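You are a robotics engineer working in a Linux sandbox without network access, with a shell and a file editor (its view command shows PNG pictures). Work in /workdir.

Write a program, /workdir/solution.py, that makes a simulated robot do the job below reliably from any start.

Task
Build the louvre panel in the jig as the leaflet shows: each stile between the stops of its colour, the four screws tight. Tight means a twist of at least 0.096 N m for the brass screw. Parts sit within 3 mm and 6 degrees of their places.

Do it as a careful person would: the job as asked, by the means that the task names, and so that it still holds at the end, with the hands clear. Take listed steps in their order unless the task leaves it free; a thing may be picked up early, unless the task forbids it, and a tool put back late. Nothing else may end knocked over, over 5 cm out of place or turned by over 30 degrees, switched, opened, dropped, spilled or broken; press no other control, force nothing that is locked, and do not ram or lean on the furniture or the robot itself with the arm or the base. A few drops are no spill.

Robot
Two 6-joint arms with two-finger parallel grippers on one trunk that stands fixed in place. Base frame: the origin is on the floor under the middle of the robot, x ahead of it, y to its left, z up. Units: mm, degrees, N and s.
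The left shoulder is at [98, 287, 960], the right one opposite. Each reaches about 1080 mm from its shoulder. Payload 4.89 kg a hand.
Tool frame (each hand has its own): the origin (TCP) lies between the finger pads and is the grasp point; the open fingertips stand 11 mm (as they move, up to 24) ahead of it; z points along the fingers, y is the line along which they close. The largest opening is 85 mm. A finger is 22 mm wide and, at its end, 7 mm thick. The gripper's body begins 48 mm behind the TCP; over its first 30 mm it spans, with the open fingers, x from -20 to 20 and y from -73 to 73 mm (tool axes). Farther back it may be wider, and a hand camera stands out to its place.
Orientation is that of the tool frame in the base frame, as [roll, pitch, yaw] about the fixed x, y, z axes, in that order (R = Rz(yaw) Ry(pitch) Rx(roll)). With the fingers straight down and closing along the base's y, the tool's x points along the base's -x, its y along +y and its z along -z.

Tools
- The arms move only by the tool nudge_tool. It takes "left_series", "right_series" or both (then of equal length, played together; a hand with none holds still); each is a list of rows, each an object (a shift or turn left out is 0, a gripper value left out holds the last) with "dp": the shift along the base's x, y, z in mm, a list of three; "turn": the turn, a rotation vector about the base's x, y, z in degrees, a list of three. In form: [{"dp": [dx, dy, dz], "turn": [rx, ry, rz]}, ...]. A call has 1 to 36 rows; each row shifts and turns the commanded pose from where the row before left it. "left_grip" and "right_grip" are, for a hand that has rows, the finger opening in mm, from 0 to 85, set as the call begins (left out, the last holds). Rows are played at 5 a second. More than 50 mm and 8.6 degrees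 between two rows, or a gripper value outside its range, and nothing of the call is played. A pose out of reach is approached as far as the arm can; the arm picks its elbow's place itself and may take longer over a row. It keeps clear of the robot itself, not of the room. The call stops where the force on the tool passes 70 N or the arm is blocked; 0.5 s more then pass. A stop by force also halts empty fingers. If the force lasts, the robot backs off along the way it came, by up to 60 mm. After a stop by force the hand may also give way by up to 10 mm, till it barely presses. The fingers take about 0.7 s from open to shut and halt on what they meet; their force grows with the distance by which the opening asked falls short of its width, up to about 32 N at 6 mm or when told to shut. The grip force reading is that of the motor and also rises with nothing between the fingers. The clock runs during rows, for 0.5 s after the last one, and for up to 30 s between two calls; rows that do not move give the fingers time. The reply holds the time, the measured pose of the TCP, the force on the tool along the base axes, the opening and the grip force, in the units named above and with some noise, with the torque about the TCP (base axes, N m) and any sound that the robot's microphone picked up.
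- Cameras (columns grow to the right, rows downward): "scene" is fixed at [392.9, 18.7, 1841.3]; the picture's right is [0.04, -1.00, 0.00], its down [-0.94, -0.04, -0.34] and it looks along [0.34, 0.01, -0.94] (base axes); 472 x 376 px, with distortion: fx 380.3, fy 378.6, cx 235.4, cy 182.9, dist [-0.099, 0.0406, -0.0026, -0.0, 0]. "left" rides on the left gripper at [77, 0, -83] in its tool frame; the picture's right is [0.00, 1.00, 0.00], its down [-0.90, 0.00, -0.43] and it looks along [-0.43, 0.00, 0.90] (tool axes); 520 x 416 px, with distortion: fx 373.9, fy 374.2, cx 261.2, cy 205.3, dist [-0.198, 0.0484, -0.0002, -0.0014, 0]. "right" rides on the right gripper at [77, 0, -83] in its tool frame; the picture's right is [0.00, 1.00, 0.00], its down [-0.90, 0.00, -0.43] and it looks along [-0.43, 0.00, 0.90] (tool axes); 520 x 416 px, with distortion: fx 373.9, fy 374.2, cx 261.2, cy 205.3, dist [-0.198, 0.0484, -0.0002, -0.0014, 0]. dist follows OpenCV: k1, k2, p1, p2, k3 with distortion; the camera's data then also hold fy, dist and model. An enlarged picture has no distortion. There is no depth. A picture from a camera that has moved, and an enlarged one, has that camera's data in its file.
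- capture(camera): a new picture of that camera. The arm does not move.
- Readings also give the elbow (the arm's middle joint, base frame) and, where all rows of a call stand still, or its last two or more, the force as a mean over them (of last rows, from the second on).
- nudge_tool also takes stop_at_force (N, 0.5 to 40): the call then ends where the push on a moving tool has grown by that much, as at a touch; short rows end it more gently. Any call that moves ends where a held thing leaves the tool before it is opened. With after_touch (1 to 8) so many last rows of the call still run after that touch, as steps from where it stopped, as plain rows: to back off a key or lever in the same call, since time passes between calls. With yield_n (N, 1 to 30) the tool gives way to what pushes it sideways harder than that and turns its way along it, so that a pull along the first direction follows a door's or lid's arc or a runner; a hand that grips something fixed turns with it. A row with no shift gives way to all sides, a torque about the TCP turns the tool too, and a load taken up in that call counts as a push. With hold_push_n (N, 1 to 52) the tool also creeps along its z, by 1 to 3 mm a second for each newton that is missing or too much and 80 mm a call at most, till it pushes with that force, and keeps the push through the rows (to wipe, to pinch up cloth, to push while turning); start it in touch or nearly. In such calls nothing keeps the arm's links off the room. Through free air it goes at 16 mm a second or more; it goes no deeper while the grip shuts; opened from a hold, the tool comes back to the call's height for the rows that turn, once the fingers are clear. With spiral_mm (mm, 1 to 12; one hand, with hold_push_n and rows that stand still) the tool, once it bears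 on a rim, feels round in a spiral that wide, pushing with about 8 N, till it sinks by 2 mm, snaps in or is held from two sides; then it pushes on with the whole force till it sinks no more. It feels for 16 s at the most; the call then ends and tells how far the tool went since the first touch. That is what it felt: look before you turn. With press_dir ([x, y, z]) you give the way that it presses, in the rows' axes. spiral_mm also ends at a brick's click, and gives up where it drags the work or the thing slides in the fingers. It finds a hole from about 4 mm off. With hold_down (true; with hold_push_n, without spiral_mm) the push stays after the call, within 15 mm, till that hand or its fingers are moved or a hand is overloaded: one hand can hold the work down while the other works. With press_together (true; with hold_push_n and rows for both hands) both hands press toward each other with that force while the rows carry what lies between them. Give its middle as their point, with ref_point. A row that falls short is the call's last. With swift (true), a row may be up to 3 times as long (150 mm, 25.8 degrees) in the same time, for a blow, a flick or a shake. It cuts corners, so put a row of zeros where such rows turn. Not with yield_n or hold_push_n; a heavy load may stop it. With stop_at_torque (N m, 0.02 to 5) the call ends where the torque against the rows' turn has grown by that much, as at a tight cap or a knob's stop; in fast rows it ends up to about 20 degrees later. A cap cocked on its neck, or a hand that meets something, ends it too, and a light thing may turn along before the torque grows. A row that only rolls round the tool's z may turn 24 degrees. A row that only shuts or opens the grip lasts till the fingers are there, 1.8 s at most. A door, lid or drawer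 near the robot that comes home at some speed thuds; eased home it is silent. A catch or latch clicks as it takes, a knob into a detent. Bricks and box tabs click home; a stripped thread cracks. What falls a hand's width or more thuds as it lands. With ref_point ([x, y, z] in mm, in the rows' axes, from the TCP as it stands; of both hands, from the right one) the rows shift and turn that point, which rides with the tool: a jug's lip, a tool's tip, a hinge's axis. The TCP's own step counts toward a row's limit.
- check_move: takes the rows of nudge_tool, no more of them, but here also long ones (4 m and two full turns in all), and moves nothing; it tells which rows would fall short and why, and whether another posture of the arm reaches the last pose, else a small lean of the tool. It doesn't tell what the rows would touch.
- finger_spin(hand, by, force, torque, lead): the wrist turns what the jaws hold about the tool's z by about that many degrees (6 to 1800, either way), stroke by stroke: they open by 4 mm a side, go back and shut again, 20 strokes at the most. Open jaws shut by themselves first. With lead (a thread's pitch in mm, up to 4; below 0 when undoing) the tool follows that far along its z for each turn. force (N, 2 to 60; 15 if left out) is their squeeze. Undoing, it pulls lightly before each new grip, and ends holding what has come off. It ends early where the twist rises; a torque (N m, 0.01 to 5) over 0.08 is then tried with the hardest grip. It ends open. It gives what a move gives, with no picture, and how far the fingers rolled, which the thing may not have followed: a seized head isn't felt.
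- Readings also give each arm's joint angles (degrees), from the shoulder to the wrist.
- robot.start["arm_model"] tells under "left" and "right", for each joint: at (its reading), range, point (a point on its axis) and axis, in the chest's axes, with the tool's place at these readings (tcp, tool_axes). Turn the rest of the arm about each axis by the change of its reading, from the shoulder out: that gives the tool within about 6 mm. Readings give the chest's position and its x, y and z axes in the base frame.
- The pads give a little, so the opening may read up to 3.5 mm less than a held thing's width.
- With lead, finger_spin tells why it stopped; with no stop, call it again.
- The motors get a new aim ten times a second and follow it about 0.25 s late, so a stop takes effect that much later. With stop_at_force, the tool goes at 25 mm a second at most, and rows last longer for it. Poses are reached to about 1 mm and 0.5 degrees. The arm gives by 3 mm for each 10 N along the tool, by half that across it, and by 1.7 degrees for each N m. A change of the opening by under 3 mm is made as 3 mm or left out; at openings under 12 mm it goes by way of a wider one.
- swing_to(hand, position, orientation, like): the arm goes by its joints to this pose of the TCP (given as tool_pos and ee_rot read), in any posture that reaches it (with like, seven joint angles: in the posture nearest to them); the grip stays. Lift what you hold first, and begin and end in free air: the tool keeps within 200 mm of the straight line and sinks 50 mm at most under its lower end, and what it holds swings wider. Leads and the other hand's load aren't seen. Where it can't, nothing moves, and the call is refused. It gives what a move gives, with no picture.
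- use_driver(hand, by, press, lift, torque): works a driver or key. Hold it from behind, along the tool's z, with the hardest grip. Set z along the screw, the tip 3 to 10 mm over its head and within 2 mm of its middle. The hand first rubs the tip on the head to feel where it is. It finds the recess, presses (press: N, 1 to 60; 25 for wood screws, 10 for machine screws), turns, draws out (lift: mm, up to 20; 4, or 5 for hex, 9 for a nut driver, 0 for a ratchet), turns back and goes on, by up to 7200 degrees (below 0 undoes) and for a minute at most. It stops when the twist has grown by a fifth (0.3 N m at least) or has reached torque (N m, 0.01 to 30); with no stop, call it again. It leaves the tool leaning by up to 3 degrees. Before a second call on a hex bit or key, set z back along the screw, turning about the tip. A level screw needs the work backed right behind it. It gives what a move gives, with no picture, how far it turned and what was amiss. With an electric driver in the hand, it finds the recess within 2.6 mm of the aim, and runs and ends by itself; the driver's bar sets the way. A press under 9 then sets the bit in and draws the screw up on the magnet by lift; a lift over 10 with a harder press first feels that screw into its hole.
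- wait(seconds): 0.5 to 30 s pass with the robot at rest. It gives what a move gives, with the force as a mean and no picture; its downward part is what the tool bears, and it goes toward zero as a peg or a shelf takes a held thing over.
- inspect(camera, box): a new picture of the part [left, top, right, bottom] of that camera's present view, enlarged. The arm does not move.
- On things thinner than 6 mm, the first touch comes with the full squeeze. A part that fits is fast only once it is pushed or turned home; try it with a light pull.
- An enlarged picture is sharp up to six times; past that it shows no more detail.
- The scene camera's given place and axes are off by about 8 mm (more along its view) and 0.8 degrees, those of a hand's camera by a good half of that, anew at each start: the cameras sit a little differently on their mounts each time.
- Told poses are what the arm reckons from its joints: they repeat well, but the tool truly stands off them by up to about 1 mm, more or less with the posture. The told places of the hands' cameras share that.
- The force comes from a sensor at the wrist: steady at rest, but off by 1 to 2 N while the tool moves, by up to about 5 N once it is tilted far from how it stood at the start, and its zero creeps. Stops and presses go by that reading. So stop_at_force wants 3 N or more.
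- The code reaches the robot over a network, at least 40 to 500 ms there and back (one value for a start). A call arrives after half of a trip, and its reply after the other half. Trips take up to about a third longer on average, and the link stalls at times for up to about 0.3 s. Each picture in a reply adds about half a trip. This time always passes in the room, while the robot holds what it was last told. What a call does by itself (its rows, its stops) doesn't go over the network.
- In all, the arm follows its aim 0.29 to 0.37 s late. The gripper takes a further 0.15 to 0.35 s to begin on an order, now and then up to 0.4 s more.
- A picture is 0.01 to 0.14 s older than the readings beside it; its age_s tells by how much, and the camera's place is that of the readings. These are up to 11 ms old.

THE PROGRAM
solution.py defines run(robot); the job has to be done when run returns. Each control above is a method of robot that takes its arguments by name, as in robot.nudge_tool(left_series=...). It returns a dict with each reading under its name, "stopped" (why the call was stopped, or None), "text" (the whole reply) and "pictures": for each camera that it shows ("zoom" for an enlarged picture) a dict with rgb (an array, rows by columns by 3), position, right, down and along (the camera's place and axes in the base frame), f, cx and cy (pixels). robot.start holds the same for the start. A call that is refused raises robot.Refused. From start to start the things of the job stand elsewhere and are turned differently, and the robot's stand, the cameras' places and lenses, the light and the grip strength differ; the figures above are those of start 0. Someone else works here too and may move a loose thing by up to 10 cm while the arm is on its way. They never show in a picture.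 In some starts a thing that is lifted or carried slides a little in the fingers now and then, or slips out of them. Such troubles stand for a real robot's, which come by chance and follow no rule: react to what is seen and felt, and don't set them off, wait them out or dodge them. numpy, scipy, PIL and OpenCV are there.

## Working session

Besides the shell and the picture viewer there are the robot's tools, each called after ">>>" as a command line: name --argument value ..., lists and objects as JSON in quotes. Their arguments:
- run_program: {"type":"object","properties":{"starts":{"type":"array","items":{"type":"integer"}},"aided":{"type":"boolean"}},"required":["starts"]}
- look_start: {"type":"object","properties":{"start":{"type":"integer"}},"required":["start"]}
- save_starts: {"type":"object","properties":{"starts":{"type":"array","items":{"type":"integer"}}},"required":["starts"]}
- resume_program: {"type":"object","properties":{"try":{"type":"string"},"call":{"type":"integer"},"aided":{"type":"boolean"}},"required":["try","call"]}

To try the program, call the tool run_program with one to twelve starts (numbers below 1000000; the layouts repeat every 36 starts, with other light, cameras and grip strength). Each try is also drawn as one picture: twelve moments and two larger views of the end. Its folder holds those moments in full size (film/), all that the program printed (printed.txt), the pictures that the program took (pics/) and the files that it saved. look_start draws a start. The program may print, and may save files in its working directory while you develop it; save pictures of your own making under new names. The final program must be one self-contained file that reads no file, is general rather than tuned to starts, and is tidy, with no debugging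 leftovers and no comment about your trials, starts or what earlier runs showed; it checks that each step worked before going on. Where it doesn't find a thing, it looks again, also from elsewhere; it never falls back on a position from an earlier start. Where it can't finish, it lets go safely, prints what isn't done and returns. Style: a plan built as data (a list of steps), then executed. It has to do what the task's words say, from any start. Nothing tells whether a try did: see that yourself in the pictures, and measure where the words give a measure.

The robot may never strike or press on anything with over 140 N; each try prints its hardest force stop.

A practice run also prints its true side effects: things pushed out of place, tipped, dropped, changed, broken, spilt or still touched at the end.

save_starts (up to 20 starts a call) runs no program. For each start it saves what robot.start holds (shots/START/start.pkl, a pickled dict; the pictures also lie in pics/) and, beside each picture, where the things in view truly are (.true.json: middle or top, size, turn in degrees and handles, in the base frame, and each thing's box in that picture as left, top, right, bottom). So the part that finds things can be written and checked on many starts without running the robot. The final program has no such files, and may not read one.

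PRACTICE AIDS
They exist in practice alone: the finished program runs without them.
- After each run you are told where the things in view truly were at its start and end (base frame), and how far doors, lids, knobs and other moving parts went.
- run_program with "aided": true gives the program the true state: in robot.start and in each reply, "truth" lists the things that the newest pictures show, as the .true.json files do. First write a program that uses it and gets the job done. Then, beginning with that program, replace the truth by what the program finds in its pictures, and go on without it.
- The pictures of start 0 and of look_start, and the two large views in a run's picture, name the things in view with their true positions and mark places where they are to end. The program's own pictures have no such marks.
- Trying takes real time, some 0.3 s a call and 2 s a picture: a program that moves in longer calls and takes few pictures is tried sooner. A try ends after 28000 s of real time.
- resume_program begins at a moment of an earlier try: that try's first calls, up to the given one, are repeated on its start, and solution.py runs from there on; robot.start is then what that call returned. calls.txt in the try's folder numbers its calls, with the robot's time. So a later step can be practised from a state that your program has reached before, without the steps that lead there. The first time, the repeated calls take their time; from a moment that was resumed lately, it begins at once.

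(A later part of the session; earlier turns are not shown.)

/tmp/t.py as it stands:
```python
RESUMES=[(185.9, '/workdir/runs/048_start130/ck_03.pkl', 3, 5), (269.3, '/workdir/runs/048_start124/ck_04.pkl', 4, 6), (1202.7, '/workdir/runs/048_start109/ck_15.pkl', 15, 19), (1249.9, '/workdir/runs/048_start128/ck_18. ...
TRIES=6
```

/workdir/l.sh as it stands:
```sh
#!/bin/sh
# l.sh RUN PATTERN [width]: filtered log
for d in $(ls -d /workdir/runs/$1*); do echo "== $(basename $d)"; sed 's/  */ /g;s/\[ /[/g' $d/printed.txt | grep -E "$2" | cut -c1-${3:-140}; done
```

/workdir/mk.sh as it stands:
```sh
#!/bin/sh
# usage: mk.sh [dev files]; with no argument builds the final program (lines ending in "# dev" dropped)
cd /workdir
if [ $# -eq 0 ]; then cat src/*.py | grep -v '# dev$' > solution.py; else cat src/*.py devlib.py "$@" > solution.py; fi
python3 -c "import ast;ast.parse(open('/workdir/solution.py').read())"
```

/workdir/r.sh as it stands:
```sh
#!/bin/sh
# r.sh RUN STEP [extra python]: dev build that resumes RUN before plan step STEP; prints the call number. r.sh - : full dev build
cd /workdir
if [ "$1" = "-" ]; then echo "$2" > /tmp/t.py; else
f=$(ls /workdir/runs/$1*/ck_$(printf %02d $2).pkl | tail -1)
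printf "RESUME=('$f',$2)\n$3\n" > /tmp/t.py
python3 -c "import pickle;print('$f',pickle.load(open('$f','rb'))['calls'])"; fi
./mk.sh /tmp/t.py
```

```bash
cd /workdir && for r in 049 050; do ./l.sh $r 'DONE|TROUBLE|FAILED|Error|HUNT|LEANT|STOP|TURN|taken|set down' 140; done
```

```text
== 049_start130
[110 220] STOP nudge_tool stopped in row 20 (right hand): the held thing left the tool; the commanded pose is now the measured one
[112 221] TROUBLE lay the red stile the red stile has slipped out of the right hand None None
[134 262] HUNT red stile [689.27 -100.31 770. ] <[688.7 -108.8 772.6] r[179.2 0.9 89.6]>
[147 292] TURN -1.00 <[759. -100.1 842. ] r[-135. 0. -0.]> <[34.3 -23.1 0. ] r[90. 0. 180.]>
[154 312] taken over 36.00 [1.58 -2.29 -1.65] [0.18 0.12 -0.15] [0.02 0.43 -0.06 -0.02 -0.12 -0.03]
[160 330] set down red stile [-0.4 -0.3 0.7] <[778.9 -120. 766.9] r[-90.1 -0. 89.7]>
[181 371] HUNT red stile [778.86 -119.99 770. ] <[780.5 -111.6 767.4] r[-90.3 -0.2 90.1]>
[194 400] STOP nudge_tool stopped in row 3 (right hand): the held thing left the tool; the commanded pose is now the measured one
[196 402] TROUBLE lay the red stile the red stile has slipped out of the right hand None None
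[218 444] HUNT red stile [780.16 -111.51 770. ] <[792. -111.5 766.7] r[-89.6 0.4 -88.6]>
[229 471] TURN -1.00 <[759. -100.1 842. ] r[-45. 0. -0.]> <[34.2 0. 23.7] r[180. 0. 180.]>
[236 489] taken over 30.10 [1.92 -1.89 -1.66] [0.25 0.06 -0.27] [-0.27 0.59 0.29 -0.09 0.08 -0.09]
[242 507] set down red stile [0.1 -0.1 0.5] <[778.7 -119.5 770.5] r[-0.1 -0. 90. ]>
[263 548] HUNT red stile [780.3 -119.5 770. ] <[780. -119.3 769.8] r[0.2 -0.1 89.8]>
[292 617] DONE 3 lay the red stile tries 2 cpu 49.15
[322 678] DONE 4 lay the blue stile tries 0 cpu 49.98
[322 678] ALL DONE
== 050_start124
[146 292] STOP nudge_tool stopped in row 3 (right hand): the held thing left the tool; the commanded pose is now the measured one
[148 294] TROUBLE lay the blue stile the blue stile has slipped out of the right hand None None
[169 329] HUNT blue stile [820.59 -241.47 770. ] <[820.4 -241.5 758.9] r[-0. -0.2 -176.7]>
[199 398] DONE 4 lay the blue stile tries 1 cpu 8.47
[225 460] DONE 5 fit the left rail tries 0 cpu 9.25
[225 460] ALL DONE
```

>>> resume_program --try "048_start109" --call 602 --aided true

```text
start 109: the program ran to its end; ended at 1532 s after 158 calls; force stops 0; side effects: none; picture: runs/051_start109/film.png
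truly, at the start (base frame, mm): red-tipped stile middle [853.0, -311.0, 758.0], turned 7.0 degrees; louvre rail middle [878.0, -628.0, 758.0], turned -3.0 degrees; cover bead middle [833.0, -442.0, 754.0], turned 0.0 degrees; blue-tipped stile middle [846.0, -381.0, 758.0], turned 1.0 degrees; louvre rail middle [751.0, -597.0, 758.0], turned -104.0 degrees; cover bead middle [833.0, -504.0, 754.0], turned 0.0 degrees; louvre slat middle [795.0, 281.0, 767.0], turned 0.0 degrees; louvre slat middle [792.0, 249.0, 767.0], turned 0.0 degrees; louvre slat middle [788.0, 217.0, 767.0], turned 0.0 degrees; louvre slat middle [784.0, 185.0, 767.0], turned 0.0 degrees; louvre slat middle [781.0, 153.0, 767.0], turned 0.0 degrees; louvre slat middle [777.0, 122.0, 767.0], turned 0.0 degrees; brass screw middle [925.0, 234.0, 743.0], turned 37.0 degrees; brass screw middle [1017.0, 208.0, 756.0], turned -76.0 degrees; brass screw middle [1029.0, 160.0, 756.0], turned -76.0 degrees; brass screw middle [949.0, 79.0, 743.0], turned -4.0 degrees
truly, at the end (base frame, mm): red-tipped stile middle [738.0, -100.0, 770.0], turned -90.0 degrees; louvre rail middle [828.0, -220.0, 770.0], turned -90.0 degrees; cover bead middle [738.0, -99.0, 792.0], turned -90.0 degrees; blue-tipped stile middle [918.0, -100.0, 770.0], turned -90.0 degrees; louvre rail middle [828.0, 20.0, 770.0], turned 90.0 degrees; cover bead middle [917.0, -100.0, 792.0], turned 90.0 degrees; louvre slat middle [828.0, -52.0, 771.0], turned -90.0 degrees; louvre slat middle [828.0, -116.0, 771.0], turned -90.0 degrees; louvre slat middle [828.0, -148.0, 771.0], turned -90.0 degrees; louvre slat middle [828.0, -20.0, 771.0], turned -90.0 degrees; louvre slat middle [828.0, -84.0, 771.0], turned -90.0 degrees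; louvre slat middle [828.0, -180.0, 771.0], turned -90.0 degrees; brass screw middle [733.0, -170.0, 799.0], turned -177.0 degrees; brass screw middle [923.0, -30.0, 799.0], turned -92.0 degrees; brass screw middle [733.0, -30.0, 799.0], turned -166.0 degrees; slat comb middle [786.0, 201.0, 751.0], turned -97.0 degrees
```

>>> resume_program --try "048_start128" --call 681 --aided true

```text
start 128: the program ran to its end; ended at 1467 s after 111 calls; force stops 0; side effects: none; picture: runs/052_start128/film.png
truly, at the start (base frame, mm): red-tipped stile middle [828.0, -305.0, 758.0], turned 4.0 degrees; louvre rail middle [782.0, -583.0, 758.0], turned -94.0 degrees; cover bead middle [833.0, -444.0, 754.0], turned 3.0 degrees; blue-tipped stile middle [840.0, -376.0, 758.0], turned -2.0 degrees; louvre rail middle [857.0, -705.0, 758.0], turned 175.0 degrees; cover bead middle [836.0, -506.0, 754.0], turned 3.0 degrees; louvre slat middle [765.0, 262.0, 767.0], turned 90.0 degrees; louvre slat middle [765.0, 230.0, 767.0], turned 90.0 degrees; louvre slat middle [764.0, 198.0, 767.0], turned 90.0 degrees; louvre slat middle [764.0, 166.0, 767.0], turned 90.0 degrees; louvre slat middle [763.0, 134.0, 767.0], turned 90.0 degrees; louvre slat middle [763.0, 102.0, 767.0], turned 90.0 degrees; brass screw middle [1034.0, 274.0, 743.0], turned 93.0 degrees; brass screw middle [962.0, 225.0, 756.0], turned -102.0 degrees; brass screw middle [951.0, 176.0, 756.0], turned -102.0 degrees; cross screwdriver middle [772.0, 382.0, 841.0], turned 26.0 degrees
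truly, at the end (base frame, mm): red-tipped stile middle [738.0, -100.0, 770.0], turned -90.0 degrees; louvre rail middle [828.0, 19.0, 770.0], turned 90.0 degrees; cover bead middle [918.0, -101.0, 792.0], turned 90.0 degrees; blue-tipped stile middle [918.0, -101.0, 770.0], turned -90.0 degrees; louvre rail middle [827.0, -221.0, 770.0], turned 90.0 degrees; cover bead middle [738.0, -100.0, 792.0], turned -90.0 degrees; louvre slat middle [827.0, -148.0, 771.0], turned -90.0 degrees; louvre slat middle [828.0, -84.0, 771.0], turned -90.0 degrees; louvre slat middle [828.0, -52.0, 771.0], turned -90.0 degrees; louvre slat middle [828.0, -20.0, 771.0], turned -90.0 degrees; louvre slat middle [827.0, -180.0, 771.0], turned -90.0 degrees; louvre slat middle [827.0, -116.0, 771.0], turned -90.0 degrees; brass screw middle [733.0, -30.0, 799.0], turned -137.0 degrees; brass screw middle [733.0, -170.0, 799.0], turned -176.0 degrees; brass screw middle [923.0, -31.0, 799.0], turned -144.0 degrees; brass screw middle [923.0, -171.0, 799.0], turned -148.0 degrees
truly, parts that move: way bar (green end pushed in: it drives in; red: o slides from -5 (shut) to 5 (open) mm: 5 at the start, 5 to 5 on the way, 5 at the end; electric cross screwdriver shaft turns from 0 (shut) to 360 (open) degrees: -0 at the start, -0 to -0 on the way, -0 at the end
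```

```bash
cd /workdir && for r in 051 052; do ./l.sh $r 'DONE|TROUBLE|FAILED|Error|SWEEP|LEANT|STOP|screw down|set down|gripped|lying' 130; done
```

```text
== 051_start109
[616 1232] gripped 8.90 [-2.5 0.11 -0.08] [0.33 0.55 -0.19 -0.08 0.12 0.14]
[625 1249] screw down 0 0 [-1.8 0.4 1.9] [-0.16 -0.09 -0.04 -0.26 -0.16 0.09]
[630 1255] DONE 15 stand screw 1 in its hole tries 0 cpu 1.24
[645 1283] gripped 8.90 [-2.22 -0.37 -0.09] [1.16 0.1 -0.81 -0.08 -0.01 0.37]
[654 1299] screw down 0 0 [-1.7 0.3 0.5] [0.65 0.18 -0.05 -0.18 -0.13 0.15]
[659 1305] DONE 16 stand screw 2 in its hole tries 0 cpu 2.11
[671 1328] lying [1. 925. 235. 743.]
[680 1353] gripped 9.20 [-2.92 0.11 0.18] [-0.32 0.21 0.29 -0.08 -0.27 0. ]
[690 1372] screw down 0 0 [-2.3 0.1 -0.4] [0.15 -0.65 9.49 0.11 -0.3 -0.01]
[696 1382] screw down -1 0 [-1.7 0.3 0.4] [0.07 -0.51 0.69 -0.04 0.01 -0.06]
[701 1389] DONE 17 stand screw 3 in its hole tries 0 cpu 5.82
[710 1406] lying [0.99 949. 80. 743. ] [0.35 963. 79. 744. ]
[710 1406] SWEEP -0.49 <[966.2 76.1 765. ] r[-160. 0. -110.9]> [-0.97 0.26 0. ]
[719 1450] lying [0.98 904. 92. 743. ] [0.38 883. 93. 744. ]
[728 1469] gripped 8.90 [-1.56 -0.13 -0.84] [-0.31 0.28 0.69 0.16 0.31 -0.02]
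[733 1483] set down screw 4 [-2.3 -0.3 0. ] <[928.9 238.3 743. ] r[0.8 83.1 -104.4]>
[738 1492] lying [0.98 930. 236. 743. ] [0.41 925. 218. 744. ]
[746 1508] gripped 8.90 [-2.62 -0.66 0.08] [0.47 0.34 0.47 -0.02 0.28 -0.22]
[755 1526] screw down 0 0 [-1.8 -1. 1.7] [-0.28 -0.24 0.43 -0.1 0.08 0.23]
[760 1532] DONE 18 stand screw 4 in its hole tries 0 cpu 31.54
[760 1532] ALL DONE
== 052_start128
[693 1265] lying [0.94 1035. 274. 743. ] [0.51 1052. 268. 743. ] [0.47 1023. 280. 743. ]
[702 1284] gripped 4.00 [-0.08 2.22 1.36] [-0.68 -0.22 0.1 -0.06 0.13 -0.04]
[707 1299] set down screw 4 [-1.1 1.7 1.9] <[887.5 179.8 743.3] r[2.1 83.2 -57.9]>
[713 1314] lying [1. 893. 182. 743.]
[722 1334] gripped 24.00 [-0.77 1.16 3.28] [-0.44 -0.96 -0.43 0.08 -0.03 -0.04]
[725 1341] STOP nudge_tool stopped in row 20 (left hand): the held thing left the tool; the commanded pose is now the measured one
[727 1343] TROUBLE stand screw 4 in its hole the screw 4 has slipped out of the left hand None None
[745 1371] lying [0.98 886. 226. 743. ]
[752 1385] gripped 9.20 [0.15 1.38 0. ] [-0.23 -0.74 -0.09 -0.09 -0.03 -0.29]
[758 1408] set down screw 4 [0.2 0.6 0.4] <[905.9 329.8 743.2] r[-0.8 83. -105.6]>
[763 1422] lying [1. 907. 331. 743.]
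[772 1438] gripped 8.80 [1.16 3.58 -0.56] [0.71 -0. -0.58 0.05 -0.2 -0.01]
[781 1454] screw down 0 0 [-0.8 1.2 1.3] [-0.16 -0.51 10.08 0. -0.21 -0.14]
[787 1462] screw down -1 0 [-0.7 1.3 0.6] [-0.27 0.38 0.84 -0.01 -0.31 -0.14]
[792 1467] DONE 18 stand screw 4 in its hole tries 1 cpu 24.35
[792 1467] ALL DONE
```

```bash
cd /workdir && ./r.sh - "GO_ON=True;TRIES=6"
```

```text
(no output)
```

>>> run_program --starts '[146,148,149,151,152,153,154,155,156,157,158,159]' --aided true

```text
start 146: the program ran to its end; ended at 1558 s after 885 calls; force stops 0; side effects: none; picture: runs/053_start146/film.png
truly, at the start (base frame, mm): red-tipped stile middle [776.0, -204.0, 758.0], turned 2.0 degrees; louvre rail middle [753.0, -475.0, 758.0], turned -90.0 degrees; cover bead middle [785.0, -339.0, 754.0], turned -3.0 degrees; blue-tipped stile middle [767.0, -270.0, 758.0], turned 5.0 degrees; louvre rail middle [725.0, -555.0, 758.0], turned -104.0 degrees; cover bead middle [739.0, -398.0, 754.0], turned -8.0 degrees; louvre slat middle [726.0, 362.0, 767.0], turned -14.0 degrees; louvre slat middle [726.0, 330.0, 767.0], turned -14.0 degrees; louvre slat middle [725.0, 298.0, 767.0], turned -14.0 degrees; louvre slat middle [725.0, 266.0, 767.0], turned -14.0 degrees; louvre slat middle [724.0, 234.0, 767.0], turned -14.0 degrees; louvre slat middle [723.0, 202.0, 767.0], turned -14.0 degrees; brass screw middle [956.0, 380.0, 756.0], turned -89.0 degrees; brass screw middle [956.0, 330.0, 756.0], turned -89.0 degrees; brass screw middle [956.0, 280.0, 756.0], turned -89.0 degrees; cross screwdriver middle [824.0, 466.0, 841.0], turned 13.0 degrees
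truly, at the end (base frame, mm): red-tipped stile middle [688.0, 0.0, 770.0], turned -90.0 degrees; louvre rail middle [778.0, -120.0, 770.0], turned -90.0 degrees; cover bead middle [868.0, 0.0, 792.0], turned 90.0 degrees; blue-tipped stile middle [868.0, 0.0, 770.0], turned -90.0 degrees; louvre rail middle [779.0, 120.0, 770.0], turned 90.0 degrees; cover bead middle [689.0, 0.0, 792.0], turned -90.0 degrees; louvre slat middle [778.0, -16.0, 771.0], turned -90.0 degrees; louvre slat middle [778.0, 16.0, 771.0], turned -90.0 degrees; louvre slat middle [778.0, 80.0, 771.0], turned -90.0 degrees; louvre slat middle [778.0, 48.0, 771.0], turned -90.0 degrees; louvre slat middle [778.0, -80.0, 771.0], turned -90.0 degrees; louvre slat middle [778.0, -48.0, 771.0], turned -90.0 degrees; brass screw middle [683.0, -70.0, 788.0], turned 119.0 degrees; cross screwdriver middle [824.0, 466.0, 841.0], turned 13.0 degrees; slat comb middle [725.0, 282.0, 751.0], turned -91.0 degrees; bead rest middle [783.0, -372.0, 745.0], turned -93.0 degrees
truly, parts that move: way bar (green end pushed in: it drives in; red: o slides from -5 (shut) to 5 (open) mm: 5 at the start, 5 to 5 on the way, 5 at the end; electric cross screwdriver shaft turns from 0 (shut) to 360 (open) degrees: -0 at the start, -7635.9 to -0 on the way, -7635.9 at the end

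start 148: the program ran to its end; ended at 1550 s after 806 calls; force stops 0; side effects: none; picture: runs/053_start148/film.png
truly, at the start (base frame, mm): red-tipped stile middle [767.0, -274.0, 758.0], turned 3.0 degrees; louvre rail middle [703.0, -529.0, 758.0], turned -91.0 degrees; cover bead middle [784.0, -383.0, 754.0], turned -2.0 degrees; blue-tipped stile middle [783.0, -327.0, 758.0], turned 0.0 degrees; louvre rail middle [758.0, -657.0, 758.0], turned 15.0 degrees; cover bead middle [751.0, -449.0, 754.0], turned 169.0 degrees; louvre slat middle [747.0, 322.0, 767.0], turned 0.0 degrees; louvre slat middle [742.0, 290.0, 767.0], turned 0.0 degrees; louvre slat middle [737.0, 259.0, 767.0], turned 0.0 degrees; louvre slat middle [732.0, 227.0, 767.0], turned 0.0 degrees; louvre slat middle [727.0, 195.0, 767.0], turned 0.0 degrees; louvre slat middle [722.0, 164.0, 767.0], turned 0.0 degrees; brass screw middle [873.0, 306.0, 756.0], turned -94.0 degrees; brass screw middle [870.0, 256.0, 756.0], turned -94.0 degrees; brass screw middle [867.0, 206.0, 756.0], turned -94.0 degrees; brass screw middle [863.0, 156.0, 756.0], turned -94.0 degrees
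truly, at the end (base frame, mm): red-tipped stile middle [688.0, -50.0, 770.0], turned -90.0 degrees; louvre rail middle [778.0, 70.0, 770.0], turned -90.0 degrees; cover bead middle [689.0, -50.0, 792.0], turned -90.0 degrees; blue-tipped stile middle [868.0, -50.0, 770.0], turned -90.0 degrees; louvre rail middle [778.0, -170.0, 770.0], turned -90.0 degrees; cover bead middle [868.0, -50.0, 792.0], turned 90.0 degrees; louvre slat middle [778.0, -98.0, 771.0], turned -90.0 degrees; louvre slat middle [778.0, -66.0, 771.0], turned -90.0 degrees; louvre slat middle [778.0, -2.0, 771.0], turned -90.0 degrees; louvre slat middle [778.0, 30.0, 771.0], turned -90.0 degrees; louvre slat middle [778.0, -34.0, 771.0], turned -90.0 degrees; louvre slat middle [778.0, -130.0, 771.0], turned -90.0 degrees; brass screw middle [683.0, -120.0, 788.0], turned -175.0 degrees; brass screw middle [873.0, 20.0, 788.0], turned -155.0 degrees; cross screwdriver middle [795.0, 426.0, 841.0], turned 23.0 degrees; electric cross screwdriver middle [870.0, 457.0, 899.0], turned 23.0 degrees
truly, parts that move: way bar (green end pushed in: it drives in; red: o slides from -5 (shut) to 5 (open) mm: 5 at the start, 5 to 5 on the way, 5 at the end; electric cross screwdriver shaft turns from 0 (shut) to 360 (open) degrees: -7708.3 at the start, -7725.5 to -7708.3 on the way, -7725.5 at the end

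start 149: the program ran to its end; ended at 1903 s after 1025 calls; force stops 0; side effects: none; picture: runs/053_start149/film.png
truly, at the start (base frame, mm): red-tipped stile middle [838.0, -255.0, 758.0], turned -178.0 degrees; louvre rail middle [774.0, -544.0, 758.0], turned -91.0 degrees; cover bead middle [793.0, -395.0, 754.0], turned -6.0 degrees; blue-tipped stile middle [804.0, -332.0, 758.0], turned 1.0 degrees; louvre rail middle [853.0, -617.0, 758.0], turned -71.0 degrees; cover bead middle [787.0, -457.0, 754.0], turned -6.0 degrees; louvre slat middle [721.0, 340.0, 767.0], turned 0.0 degrees; louvre slat middle [726.0, 308.0, 767.0], turned 0.0 degrees; louvre slat middle [731.0, 276.0, 767.0], turned 0.0 degrees; louvre slat middle [736.0, 245.0, 767.0], turned 0.0 degrees; louvre slat middle [740.0, 213.0, 767.0], turned 0.0 degrees; louvre slat middle [745.0, 181.0, 767.0], turned 0.0 degrees; brass screw middle [849.0, 382.0, 743.0], turned -114.0 degrees; brass screw middle [888.0, 298.0, 743.0], turned 78.0 degrees; brass screw middle [951.0, 222.0, 756.0], turned -104.0 degrees; brass screw middle [939.0, 173.0, 756.0], turned -104.0 degrees
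truly, at the end (base frame, mm): red-tipped stile middle [688.0, -50.0, 770.0], turned -90.0 degrees; louvre rail middle [778.0, 69.0, 770.0], turned -90.0 degrees; cover bead middle [688.0, -51.0, 792.0], turned -90.0 degrees; blue-tipped stile middle [868.0, -51.0, 770.0], turned -90.0 degrees; louvre rail middle [777.0, -170.0, 770.0], turned -90.0 degrees; cover bead middle [867.0, -50.0, 792.0], turned 90.0 degrees; louvre slat middle [778.0, -34.0, 771.0], turned -90.0 degrees; louvre slat middle [778.0, -130.0, 771.0], turned -90.0 degrees; louvre slat middle [778.0, -2.0, 771.0], turned -90.0 degrees; louvre slat middle [778.0, 30.0, 771.0], turned -90.0 degrees; louvre slat middle [778.0, -98.0, 771.0], turned -90.0 degrees; louvre slat middle [778.0, -66.0, 771.0], turned -90.0 degrees; brass screw middle [683.0, -120.0, 788.0], turned 72.0 degrees; brass screw middle [873.0, 19.0, 788.0], turned 123.0 degrees; cross screwdriver middle [710.0, 464.0, 841.0], turned 5.0 degrees; electric cross screwdriver middle [793.0, 468.0, 899.0], turned 5.0 degrees
truly, parts that move: electric cross screwdriver shaft turns from 0 (shut) to 360 (open) degrees: -0 at the start, -7653.7 to -0 on the way, -7653.7 at the end; way bar (green end pushed in: it drives in; red: o slides from -5 (shut) to 5 (open) mm: 5 at the start, 5 to 5 on the way, 5 at the end

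start 151: the program ran to its end; ended at 2335 s after 1095 calls; force stops 0; side effects: lv tools power is still touched; picture: runs/053_start151/film.png
truly, at the start (base frame, mm): red-tipped stile middle [805.0, -266.0, 758.0], turned -7.0 degrees; louvre rail middle [707.0, -520.0, 758.0], turned 89.0 degrees; cover bead middle [792.0, -389.0, 754.0], turned 2.0 degrees; blue-tipped stile middle [758.0, -332.0, 758.0], turned 0.0 degrees; louvre rail middle [784.0, -618.0, 758.0], turned -52.0 degrees; cover bead middle [795.0, -451.0, 754.0], turned 2.0 degrees; louvre slat middle [707.0, 316.0, 767.0], turned -135.0 degrees; louvre slat middle [708.0, 284.0, 767.0], turned -135.0 degrees; louvre slat middle [708.0, 252.0, 767.0], turned -135.0 degrees; louvre slat middle [708.0, 220.0, 767.0], turned -135.0 degrees; louvre slat middle [709.0, 188.0, 767.0], turned -135.0 degrees; louvre slat middle [709.0, 156.0, 767.0], turned -135.0 degrees; brass screw middle [974.0, 316.0, 743.0], turned 82.0 degrees; brass screw middle [885.0, 271.0, 756.0], turned -102.0 degrees; brass screw middle [875.0, 222.0, 756.0], turned -102.0 degrees; brass screw middle [864.0, 173.0, 756.0], turned -102.0 degrees
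truly, at the end (base frame, mm): red-tipped stile middle [688.0, -50.0, 770.0], turned -90.0 degrees; louvre rail middle [777.0, -170.0, 770.0], turned 90.0 degrees; cover bead middle [689.0, -50.0, 792.0], turned -90.0 degrees; blue-tipped stile middle [868.0, -50.0, 770.0], turned -90.0 degrees; louvre rail middle [778.0, 70.0, 770.0], turned -90.0 degrees; cover bead middle [868.0, -50.0, 792.0], turned 90.0 degrees; louvre slat middle [778.0, -66.0, 771.0], turned -90.0 degrees; louvre slat middle [778.0, -34.0, 771.0], turned -90.0 degrees; louvre slat middle [778.0, -2.0, 771.0], turned -90.0 degrees; louvre slat middle [778.0, 30.0, 771.0], turned -90.0 degrees; louvre slat middle [778.0, -98.0, 771.0], turned -90.0 degrees; louvre slat middle [777.0, -130.0, 771.0], turned -90.0 degrees; brass screw middle [873.0, 20.0, 788.0], turned 175.0 degrees; brass screw middle [683.0, -120.0, 788.0], turned -169.0 degrees; electric cross screwdriver middle [685.0, -119.0, 982.0], turned -128.0 degrees; way bar (green end pushed in: it drives in; red: o middle [680.0, -116.0, 931.0], slid to 5.0 (shut -5.0, open 5.0)
truly, parts that move: way bar (green end pushed in: it drives in; red: o slides from -5 (shut) to 5 (open) mm: 5 at the start, 5 to 5 on the way, 5 at the end

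start 152: the program ran to its end; ended at 1489 s after 846 calls; force stops 0; side effects: none; picture: runs/053_start152/film.png
truly, at the start (base frame, mm): red-tipped stile middle [760.0, -248.0, 758.0], turned 1.0 degrees; louvre rail middle [722.0, -536.0, 758.0], turned -95.0 degrees; cover bead middle [771.0, -390.0, 754.0], turned 0.0 degrees; blue-tipped stile middle [808.0, -322.0, 758.0], turned -4.0 degrees; cover bead middle [870.0, -469.0, 754.0], turned -176.0 degrees; louvre slat middle [741.0, 331.0, 767.0], turned 45.0 degrees; louvre slat middle [744.0, 299.0, 767.0], turned 45.0 degrees; louvre slat middle [747.0, 267.0, 767.0], turned 45.0 degrees; louvre slat middle [750.0, 235.0, 767.0], turned 45.0 degrees; louvre slat middle [753.0, 203.0, 767.0], turned 45.0 degrees; louvre slat middle [756.0, 172.0, 767.0], turned 45.0 degrees; brass screw middle [883.0, 330.0, 756.0], turned -89.0 degrees; brass screw middle [884.0, 280.0, 756.0], turned -89.0 degrees; brass screw middle [885.0, 230.0, 756.0], turned -89.0 degrees; brass screw middle [876.0, 140.0, 743.0], turned -3.0 degrees; cross screwdriver middle [828.0, 477.0, 841.0], turned -11.0 degrees
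truly, at the end (base frame, mm): red-tipped stile middle [688.0, -50.0, 770.0], turned -90.0 degrees; louvre rail middle [778.0, 70.0, 770.0], turned 90.0 degrees; cover bead middle [688.0, -50.0, 792.0], turned -90.0 degrees; blue-tipped stile middle [868.0, -51.0, 770.0], turned -90.0 degrees; louvre rail middle [778.0, -171.0, 770.0], turned -90.0 degrees; cover bead middle [867.0, -51.0, 792.0], turned 90.0 degrees; louvre slat middle [778.0, -34.0, 771.0], turned -90.0 degrees; louvre slat middle [778.0, -98.0, 771.0], turned -90.0 degrees; louvre slat middle [778.0, -2.0, 771.0], turned -90.0 degrees; louvre slat middle [778.0, 30.0, 771.0], turned -90.0 degrees; louvre slat middle [778.0, -66.0, 771.0], turned -90.0 degrees; louvre slat middle [778.0, -130.0, 771.0], turned -90.0 degrees; brass screw middle [683.0, -120.0, 788.0], turned 97.0 degrees; brass screw middle [873.0, 19.0, 788.0], turned 111.0 degrees; cross screwdriver middle [828.0, 477.0, 841.0], turned -12.0 degrees; bead rest middle [771.0, -424.0, 745.0], turned -90.0 degrees
truly, parts that move: way bar (green end pushed in: it drives in; red: o slides from -5 (shut) to 5 (open) mm: 5 at the start, 5 to 5 on the way, 5 at the end; electric cross screwdriver shaft turns from 0 (shut) to 360 (open) degrees: -3861.2 at the start, -7741.4 to -3861.2 on the way, -7741.4 at the end

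start 153: the program ran to its end; ended at 1763 s after 1005 calls; force stops 0; side effects: lv tools power is still touched; picture: runs/053_start153/film.png
truly, at the start (base frame, mm): red-tipped stile middle [869.0, -316.0, 758.0], turned 5.0 degrees; louvre rail middle [769.0, -580.0, 758.0], turned -91.0 degrees; cover bead middle [784.0, -451.0, 754.0], turned -3.0 degrees; blue-tipped stile middle [798.0, -385.0, 758.0], turned -3.0 degrees; louvre rail middle [791.0, -655.0, 758.0], turned -71.0 degrees; cover bead middle [781.0, -513.0, 754.0], turned -3.0 degrees; louvre slat middle [709.0, 273.0, 767.0], turned 0.0 degrees; louvre slat middle [711.0, 241.0, 767.0], turned 0.0 degrees; louvre slat middle [712.0, 209.0, 767.0], turned 0.0 degrees; louvre slat middle [714.0, 177.0, 767.0], turned 0.0 degrees; louvre slat middle [716.0, 145.0, 767.0], turned 0.0 degrees; louvre slat middle [717.0, 113.0, 767.0], turned 0.0 degrees; brass screw middle [873.0, 280.0, 756.0], turned -93.0 degrees; brass screw middle [870.0, 230.0, 756.0], turned -93.0 degrees; brass screw middle [867.0, 180.0, 756.0], turned -93.0 degrees; brass screw middle [872.0, 92.0, 743.0], turned 11.0 degrees
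truly, at the end (base frame, mm): red-tipped stile middle [688.0, -100.0, 770.0], turned -90.0 degrees; louvre rail middle [778.0, 20.0, 770.0], turned -90.0 degrees; cover bead middle [688.0, -99.0, 792.0], turned -90.0 degrees; blue-tipped stile middle [868.0, -101.0, 770.0], turned -90.0 degrees; louvre rail middle [777.0, -220.0, 770.0], turned -90.0 degrees; cover bead middle [868.0, -101.0, 792.0], turned 90.0 degrees; louvre slat middle [778.0, -84.0, 771.0], turned -90.0 degrees; louvre slat middle [778.0, -148.0, 771.0], turned -90.0 degrees; louvre slat middle [778.0, -52.0, 771.0], turned -90.0 degrees; louvre slat middle [778.0, -20.0, 771.0], turned -90.0 degrees; louvre slat middle [778.0, -180.0, 771.0], turned -90.0 degrees; louvre slat middle [778.0, -116.0, 771.0], turned -90.0 degrees; brass screw middle [683.0, -170.0, 788.0], turned -175.0 degrees; electric cross screwdriver middle [685.0, -169.0, 981.0], turned -117.0 degrees; way bar (green end pushed in: it drives in; red: o middle [680.0, -167.0, 931.0], slid to 5.0 (shut -5.0, open 5.0); electric cross screwdriver shaft middle [684.0, -170.0, 878.0], turned to -5824.7 degrees (shut 0.0, open 360.0)
truly, parts that move: way bar (green end pushed in: it drives in; red: o slides from -5 (shut) to 5 (open) mm: 5 at the start, 5 to 5 on the way, 5 at the end; electric cross screwdriver shaft turns from 0 (shut) to 360 (open) degrees: -5824.8 at the start, -5824.8 to -5824.7 on the way, -5824.7 at the end

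start 154: the program ran to its end; ended at 1574 s after 828 calls; force stops 0; side effects: none; picture: runs/053_start154/film.png
truly, at the start (base frame, mm): red-tipped stile middle [815.0, -259.0, 758.0], turned -1.0 degrees; louvre rail middle [810.0, -541.0, 758.0], turned -93.0 degrees; cover bead middle [818.0, -396.0, 754.0], turned -2.0 degrees; blue-tipped stile middle [789.0, -325.0, 758.0], turned 0.0 degrees; louvre rail middle [705.0, -672.0, 758.0], turned 19.0 degrees; cover bead middle [815.0, -458.0, 754.0], turned -2.0 degrees; louvre slat middle [727.0, 371.0, 767.0], turned 180.0 degrees; louvre slat middle [728.0, 339.0, 767.0], turned 90.0 degrees; louvre slat middle [730.0, 307.0, 767.0], turned 120.0 degrees; louvre slat middle [732.0, 275.0, 767.0], turned 90.0 degrees; louvre slat middle [734.0, 243.0, 767.0], turned 120.0 degrees; louvre slat middle [736.0, 211.0, 767.0], turned 90.0 degrees; brass screw middle [889.0, 363.0, 756.0], turned -90.0 degrees; brass screw middle [889.0, 313.0, 756.0], turned -90.0 degrees; brass screw middle [889.0, 263.0, 756.0], turned -90.0 degrees; slat comb middle [731.0, 291.0, 751.0], turned -87.0 degrees
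truly, at the end (base frame, mm): red-tipped stile middle [688.0, -50.0, 770.0], turned -90.0 degrees; louvre rail middle [778.0, -170.0, 770.0], turned 90.0 degrees; cover bead middle [688.0, -50.0, 792.0], turned -90.0 degrees; blue-tipped stile middle [868.0, -50.0, 770.0], turned -90.0 degrees; louvre rail middle [778.0, 70.0, 770.0], turned -90.0 degrees; cover bead middle [868.0, -51.0, 792.0], turned 90.0 degrees; louvre slat middle [778.0, -98.0, 771.0], turned -90.0 degrees; louvre slat middle [778.0, -34.0, 771.0], turned -90.0 degrees; louvre slat middle [778.0, -2.0, 771.0], turned -90.0 degrees; louvre slat middle [778.0, -66.0, 771.0], turned -90.0 degrees; louvre slat middle [778.0, 30.0, 771.0], turned -90.0 degrees; louvre slat middle [778.0, -130.0, 771.0], turned -90.0 degrees; brass screw middle [683.0, -120.0, 788.0], turned 96.0 degrees; brass screw middle [873.0, 20.0, 788.0], turned -158.0 degrees; cross screwdriver middle [788.0, 462.0, 841.0], turned 14.0 degrees; electric cross screwdriver middle [868.0, 482.0, 899.0], turned 14.0 degrees
truly, parts that move: way bar (green end pushed in: it drives in; red: o slides from -5 (shut) to 5 (open) mm: 5 at the start, 5 to 5 on the way, 5 at the end; electric cross screwdriver shaft turns from 0 (shut) to 360 (open) degrees: -7743.7 at the start, -7743.7 to -7743.7 on the way, -7743.7 at the end

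start 155: the program ran to its end; ended at 1624 s after 893 calls; force stops 0; side effects: lv tools power is still touched; picture: runs/053_start155/film.png
truly, at the start (base frame, mm): red-tipped stile middle [787.0, -260.0, 758.0], turned 6.0 degrees; louvre rail middle [776.0, -532.0, 758.0], turned -91.0 degrees; cover bead middle [803.0, -399.0, 754.0], turned -7.0 degrees; blue-tipped stile middle [783.0, -327.0, 758.0], turned 0.0 degrees; louvre rail middle [874.0, -614.0, 758.0], turned -69.0 degrees; cover bead middle [782.0, -466.0, 754.0], turned 0.0 degrees; louvre slat middle [735.0, 377.0, 767.0], turned 120.0 degrees; louvre slat middle [738.0, 345.0, 767.0], turned 90.0 degrees; louvre slat middle [741.0, 313.0, 767.0], turned 27.0 degrees; louvre slat middle [743.0, 281.0, 767.0], turned 90.0 degrees; louvre slat middle [746.0, 249.0, 767.0], turned 90.0 degrees; louvre slat middle [749.0, 218.0, 767.0], turned 14.0 degrees; brass screw middle [883.0, 371.0, 743.0], turned 176.0 degrees; brass screw middle [910.0, 270.0, 756.0], turned -89.0 degrees; brass screw middle [911.0, 220.0, 756.0], turned -89.0 degrees; brass screw middle [911.0, 170.0, 756.0], turned -89.0 degrees
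truly, at the end (base frame, mm): red-tipped stile middle [688.0, -50.0, 770.0], turned -90.0 degrees; louvre rail middle [778.0, 70.0, 770.0], turned -90.0 degrees; cover bead middle [689.0, -49.0, 792.0], turned -90.0 degrees; blue-tipped stile middle [868.0, -50.0, 770.0], turned -90.0 degrees; louvre rail middle [778.0, -170.0, 770.0], turned -90.0 degrees; cover bead middle [868.0, -51.0, 792.0], turned 90.0 degrees; louvre slat middle [778.0, -34.0, 771.0], turned -90.0 degrees; louvre slat middle [778.0, -66.0, 771.0], turned -90.0 degrees; louvre slat middle [778.0, -2.0, 771.0], turned -90.0 degrees; louvre slat middle [778.0, -130.0, 771.0], turned -90.0 degrees; louvre slat middle [778.0, 30.0, 771.0], turned -90.0 degrees; louvre slat middle [778.0, -98.0, 771.0], turned -90.0 degrees; brass screw middle [683.0, -120.0, 788.0], turned 177.0 degrees; brass screw middle [873.0, 20.0, 788.0], turned -149.0 degrees; electric cross screwdriver middle [792.0, 483.0, 984.0], turned 7.0 degrees; way bar (green end pushed in: it drives in; red: o middle [793.0, 479.0, 934.0], slid to 5.0 (shut -5.0, open 5.0)
truly, parts that move: way bar (green end pushed in: it drives in; red: o slides from -5 (shut) to 5 (open) mm: 5 at the start, 5 to 5 on the way, 5 at the end; electric cross screwdriver shaft turns from 0 (shut) to 360 (open) degrees: -3851.4 at the start, -7923.7 to -3851.4 on the way, -7923.7 at the end

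start 156: the program ran to its end; ended at 634 s after 366 calls; force stops 0; side effects: lv slat4 is still touched; picture: runs/053_start156/film.png
truly, at the start (base frame, mm): red-tipped stile middle [783.0, -265.0, 758.0], turned 0.0 degrees; louvre rail middle [753.0, -525.0, 758.0], turned -90.0 degrees; cover bead middle [783.0, -392.0, 754.0], turned 0.0 degrees; blue-tipped stile middle [783.0, -327.0, 758.0], turned 0.0 degrees; louvre rail middle [784.0, -677.0, 758.0], turned 146.0 degrees; cover bead middle [783.0, -454.0, 754.0], turned 0.0 degrees; louvre slat middle [738.0, 330.0, 767.0], turned 0.0 degrees; louvre slat middle [738.0, 298.0, 767.0], turned 0.0 degrees; louvre slat middle [738.0, 266.0, 767.0], turned 0.0 degrees; louvre slat middle [738.0, 234.0, 767.0], turned 0.0 degrees; louvre slat middle [738.0, 202.0, 767.0], turned 0.0 degrees; louvre slat middle [738.0, 170.0, 767.0], turned 0.0 degrees; brass screw middle [873.0, 325.0, 756.0], turned -90.0 degrees; brass screw middle [873.0, 275.0, 756.0], turned -90.0 degrees; brass screw middle [873.0, 225.0, 756.0], turned -90.0 degrees; brass screw middle [873.0, 175.0, 756.0], turned -90.0 degrees
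truly, at the end (base frame, mm): red-tipped stile middle [688.0, -50.0, 770.0], turned -90.0 degrees; louvre rail middle [779.0, 70.0, 770.0], turned -90.0 degrees; cover bead middle [783.0, -392.0, 754.0], turned 0.0 degrees; blue-tipped stile middle [868.0, -50.0, 770.0], turned -90.0 degrees; louvre rail middle [778.0, -170.0, 770.0], turned 90.0 degrees; cover bead middle [783.0, -454.0, 754.0], turned 0.0 degrees; louvre slat middle [738.0, 329.0, 767.0], turned 105.0 degrees; louvre slat middle [738.0, 297.0, 767.0], turned 105.0 degrees; louvre slat middle [778.0, -2.0, 771.0], turned -90.0 degrees; louvre slat middle [778.0, 30.0, 771.0], turned -90.0 degrees; louvre slat middle [757.0, -70.0, 876.0], turned 7.0 degrees; louvre slat middle [738.0, 169.0, 767.0], turned 104.0 degrees; brass screw middle [873.0, 175.0, 756.0], turned -90.0 degrees; slat comb middle [738.0, 249.0, 751.0], turned -90.0 degrees; screw block middle [873.0, 250.0, 747.0], turned -90.0 degrees; leaflet middle [1092.0, -50.0, 873.0], turned -90.0 degrees

start 157: the program ran to its end; ended at 1703 s after 926 calls; force stops 0; side effects: none; picture: runs/053_start157/film.png
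truly, at the start (base frame, mm): red-tipped stile middle [819.0, -215.0, 758.0], turned -7.0 degrees; louvre rail middle [813.0, -477.0, 758.0], turned -103.0 degrees; cover bead middle [840.0, -345.0, 752.0], turned -6.0 degrees; blue-tipped stile middle [783.0, -277.0, 758.0], turned 0.0 degrees; louvre rail middle [779.0, -628.0, 758.0], turned -41.0 degrees; cover bead middle [783.0, -404.0, 754.0], turned 0.0 degrees; louvre slat middle [726.0, 366.0, 767.0], turned 90.0 degrees; louvre slat middle [723.0, 334.0, 767.0], turned 90.0 degrees; louvre slat middle [721.0, 303.0, 767.0], turned 90.0 degrees; louvre slat middle [719.0, 271.0, 767.0], turned 90.0 degrees; louvre slat middle [716.0, 239.0, 767.0], turned 90.0 degrees; louvre slat middle [714.0, 207.0, 767.0], turned 90.0 degrees; brass screw middle [887.0, 368.0, 756.0], turned -80.0 degrees; brass screw middle [896.0, 319.0, 756.0], turned -80.0 degrees; brass screw middle [905.0, 270.0, 756.0], turned -80.0 degrees; brass screw middle [914.0, 220.0, 756.0], turned -80.0 degrees
truly, at the end (base frame, mm): red-tipped stile middle [688.0, 0.0, 770.0], turned -90.0 degrees; louvre rail middle [778.0, -120.0, 770.0], turned 90.0 degrees; cover bead middle [688.0, 0.0, 792.0], turned -90.0 degrees; blue-tipped stile middle [868.0, 0.0, 770.0], turned -90.0 degrees; louvre rail middle [778.0, 120.0, 770.0], turned -90.0 degrees; cover bead middle [867.0, 0.0, 792.0], turned 90.0 degrees; louvre slat middle [778.0, 16.0, 771.0], turned -90.0 degrees; louvre slat middle [778.0, -16.0, 771.0], turned -90.0 degrees; louvre slat middle [778.0, 48.0, 771.0], turned -90.0 degrees; louvre slat middle [778.0, 80.0, 771.0], turned -90.0 degrees; louvre slat middle [778.0, -80.0, 771.0], turned -90.0 degrees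; louvre slat middle [778.0, -48.0, 771.0], turned -90.0 degrees; brass screw middle [683.0, -70.0, 788.0], turned -159.0 degrees; cross screwdriver middle [722.0, 509.0, 841.0], turned -25.0 degrees; electric cross screwdriver middle [798.0, 471.0, 899.0], turned -24.0 degrees; way bar (green end pushed in: it drives in; red: o middle [796.0, 467.0, 848.0], slid to 5.0 (shut -5.0, open 5.0)
truly, parts that move: way bar (green end pushed in: it drives in; red: o slides from -5 (shut) to 5 (open) mm: 5 at the start, 5 to 5 on the way, 5 at the end; electric cross screwdriver shaft turns from 0 (shut) to 360 (open) degrees: -7784.1 at the start, -7826.7 to -7784.1 on the way, -7826.7 at the end

start 158: the program ran to its end; ended at 1424 s after 787 calls; force stops 0; side effects: none; picture: runs/053_start158/film.png
truly, at the start (base frame, mm): red-tipped stile middle [813.0, -220.0, 758.0], turned 180.0 degrees; louvre rail middle [765.0, -486.0, 758.0], turned -99.0 degrees; cover bead middle [787.0, -344.0, 754.0], turned 0.0 degrees; blue-tipped stile middle [850.0, -284.0, 758.0], turned 3.0 degrees; louvre rail middle [688.0, -624.0, 758.0], turned -175.0 degrees; cover bead middle [788.0, -406.0, 754.0], turned 0.0 degrees; louvre slat middle [714.0, 391.0, 767.0], turned 0.0 degrees; louvre slat middle [712.0, 359.0, 767.0], turned 0.0 degrees; louvre slat middle [710.0, 327.0, 767.0], turned 0.0 degrees; louvre slat middle [708.0, 295.0, 767.0], turned 0.0 degrees; louvre slat middle [706.0, 263.0, 767.0], turned 0.0 degrees; louvre slat middle [704.0, 231.0, 767.0], turned 0.0 degrees; brass screw middle [890.0, 381.0, 756.0], turned -73.0 degrees; brass screw middle [904.0, 333.0, 756.0], turned -73.0 degrees; brass screw middle [919.0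, 285.0, 756.0], turned -73.0 degrees; brass screw middle [933.0, 237.0, 756.0], turned -73.0 degrees
truly, at the end (base frame, mm): red-tipped stile middle [688.0, 0.0, 770.0], turned -90.0 degrees; louvre rail middle [778.0, -120.0, 770.0], turned 90.0 degrees; cover bead middle [688.0, -1.0, 792.0], turned -90.0 degrees; blue-tipped stile middle [868.0, 0.0, 770.0], turned -90.0 degrees; louvre rail middle [778.0, 119.0, 770.0], turned 90.0 degrees; cover bead middle [867.0, 0.0, 792.0], turned 90.0 degrees; louvre slat middle [778.0, -48.0, 771.0], turned -90.0 degrees; louvre slat middle [778.0, 16.0, 771.0], turned -90.0 degrees; louvre slat middle [778.0, -16.0, 771.0], turned -90.0 degrees; louvre slat middle [778.0, 80.0, 771.0], turned -90.0 degrees; louvre slat middle [778.0, 48.0, 771.0], turned -90.0 degrees; louvre slat middle [778.0, -80.0, 771.0], turned -90.0 degrees; brass screw middle [683.0, -70.0, 788.0], turned 116.0 degrees; brass screw middle [873.0, -70.0, 788.0], turned 128.0 degrees; cross screwdriver middle [711.0, 493.0, 841.0], turned 31.0 degrees; electric cross screwdriver middle [782.0, 535.0, 899.0], turned 31.0 degrees
truly, parts that move: way bar (green end pushed in: it drives in; red: o slides from -5 (shut) to 5 (open) mm: 5 at the start, 5 to 5 on the way, 5 at the end; electric cross screwdriver shaft turns from 0 (shut) to 360 (open) degrees: -7837.9 at the start, -7837.9 to -7837.9 on the way, -7837.9 at the end

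start 159: the program ran to its end; ended at 1885 s after 960 calls; force stops 0; side effects: none; picture: runs/053_start159/film.png
truly, at the start (base frame, mm): red-tipped stile middle [758.0, -203.0, 758.0], turned 1.0 degrees; louvre rail middle [749.0, -475.0, 758.0], turned -91.0 degrees; cover bead middle [787.0, -345.0, 754.0], turned 4.0 degrees; blue-tipped stile middle [846.0, -265.0, 758.0], turned -5.0 degrees; louvre rail middle [835.0, -598.0, 758.0], turned 157.0 degrees; cover bead middle [791.0, -407.0, 754.0], turned 4.0 degrees; louvre slat middle [709.0, 409.0, 767.0], turned 0.0 degrees; louvre slat middle [711.0, 377.0, 767.0], turned 0.0 degrees; louvre slat middle [714.0, 345.0, 767.0], turned 0.0 degrees; louvre slat middle [717.0, 314.0, 767.0], turned 0.0 degrees; louvre slat middle [719.0, 282.0, 767.0], turned 0.0 degrees; louvre slat middle [722.0, 250.0, 767.0], turned 0.0 degrees; brass screw middle [932.0, 347.0, 743.0], turned 47.0 degrees; brass screw middle [856.0, 311.0, 756.0], turned -86.0 degrees; brass screw middle [860.0, 261.0, 756.0], turned -86.0 degrees; brass screw middle [863.0, 211.0, 756.0], turned -86.0 degrees
truly, at the end (base frame, mm): red-tipped stile middle [688.0, 0.0, 770.0], turned -90.0 degrees; louvre rail middle [779.0, 119.0, 770.0], turned -90.0 degrees; cover bead middle [688.0, -1.0, 792.0], turned -90.0 degrees; blue-tipped stile middle [868.0, 0.0, 770.0], turned -90.0 degrees; louvre rail middle [778.0, -121.0, 770.0], turned 90.0 degrees; cover bead middle [867.0, 0.0, 792.0], turned 90.0 degrees; louvre slat middle [778.0, -48.0, 771.0], turned -90.0 degrees; louvre slat middle [778.0, 16.0, 771.0], turned -90.0 degrees; louvre slat middle [778.0, 48.0, 771.0], turned -90.0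 degrees; louvre slat middle [778.0, -16.0, 771.0], turned -90.0 degrees; louvre slat middle [778.0, 80.0, 771.0], turned -90.0 degrees; louvre slat middle [778.0, -80.0, 771.0], turned -90.0 degrees; brass screw middle [683.0, -70.0, 788.0], turned 112.0 degrees; cross screwdriver middle [727.0, 511.0, 841.0], turned 14.0 degrees; electric cross screwdriver middle [806.0, 531.0, 899.0], turned 15.0 degrees; way bar (green end pushed in: it drives in; red: o middle [808.0, 527.0, 848.0], slid to 5.0 (shut -5.0, open 5.0)
truly, parts that move: way bar (green end pushed in: it drives in; red: o slides from -5 (shut) to 5 (open) mm: 5 at the start, 5 to 5 on the way, 5 at the end; electric cross screwdriver shaft turns from 0 (shut) to 360 (open) degrees: -1947.8 at the start, -7816.7 to -1947.8 on the way, -7816.7 at the end
```

```bash
cd /workdir; ./l.sh 053 'TROUBLE|FAILED|Error|LEANT|ALL DONE' 130 | sed 's/None None//'
```

```text
== 053_start146
[475 853] TROUBLE slide in slat 6 the slat is not home 
[644 1122] TROUBLE stand screw 4 in its hole the screw 4 has slipped out of the left hand 
[869 1529] TROUBLE put the driver back the driver does not go into its place 
[885 1558] ALL DONE
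== 053_start148
[790 1518] TROUBLE put the driver back the driver does not go into its place 
[806 1550] ALL DONE
== 053_start149
[77 131] TROUBLE lay the red stile the red stile does not show where it was 
[409 725] TROUBLE slide in slat 4 the slat 4 does not show where it was 
[577 1047] TROUBLE slide in slat 6 the slat is not home 
[634 1146] TROUBLE lay the near bead the bead 2 has slipped out of the right hand 
[1025 1903] ALL DONE
== 053_start151
[602 1328] TROUBLE stand screw 1 in its hole the screw 1 has slipped out of the left hand 
[743 1631] TROUBLE stand screw 4 in its hole the screw 4 has slipped out of the left hand 
[789 1724] TROUBLE stand screw 4 in its hole no screw is to be seen 
[832 1804] TROUBLE stand screw 4 in its hole no screw is to be seen 
[884 1903] TROUBLE stand screw 4 in its hole no screw is to be seen 
[936 1998] TROUBLE stand screw 4 in its hole no screw is to be seen 
[991 2098] TROUBLE stand screw 4 in its hole no screw is to be seen 
[991 2098] FAILED 18 stand screw 4 in its hole
KeyError: 'screw 4'
== 053_start152
[846 1489] ALL DONE
== 053_start153
[679 1257] TROUBLE stand screw 4 in its hole the screw 4 has slipped out of the left hand 
[722 1316] TROUBLE stand screw 4 in its hole no screw is to be seen 
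[771 1388] TROUBLE stand screw 4 in its hole no screw is to be seen 
[817 1456] TROUBLE stand screw 4 in its hole no screw is to be seen 
[860 1515] TROUBLE stand screw 4 in its hole no screw is to be seen 
[909 1584] TROUBLE stand screw 4 in its hole no screw is to be seen 
[909 1584] FAILED 18 stand screw 4 in its hole
KeyError: 'screw 4'
== 053_start154
[828 1574] ALL DONE
== 053_start155
[829 1504] TROUBLE put the driver back the driver does not go into its place 
[840 1517] TROUBLE put the driver back the driver does not go into its place 
[854 1544] TROUBLE put the driver back the driver does not go into its place 
[866 1570] TROUBLE put the driver back the driver does not go into its place 
[879 1597] TROUBLE put the driver back the driver does not go into its place 
[893 1624] TROUBLE put the driver back the driver does not go into its place 
[893 1624] FAILED 23 put the driver back
== 053_start156
[291 515] TROUBLE slide in slat 3 the slat 3 does not show where it was 
[326 574] TROUBLE slide in slat 3 no free way for the right hand 
[336 589] TROUBLE slide in slat 3 no free way for the right hand 
[346 604] TROUBLE slide in slat 3 no free way for the right hand 
[356 619] TROUBLE slide in slat 3 no free way for the right hand 
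[366 634] TROUBLE slide in slat 3 no free way for the right hand 
[366 634] FAILED 9 slide in slat 3
== 053_start157
[544 989] TROUBLE slide in slat 6 the slat is not home 
[884 1624] TROUBLE put the driver back the driver does not go into its place 
[894 1644] TROUBLE put the driver back the driver does not go into its place 
[908 1665] TROUBLE put the driver back the driver does not go into its place 
[926 1703] ALL DONE
== 053_start158
[787 1424] ALL DONE
== 053_start159
[83 157] TROUBLE lay the red stile the red stile has slipped out of the right hand 
[117 224] TROUBLE lay the red stile the red stile has slipped out of the right hand 
[960 1885] ALL DONE
```

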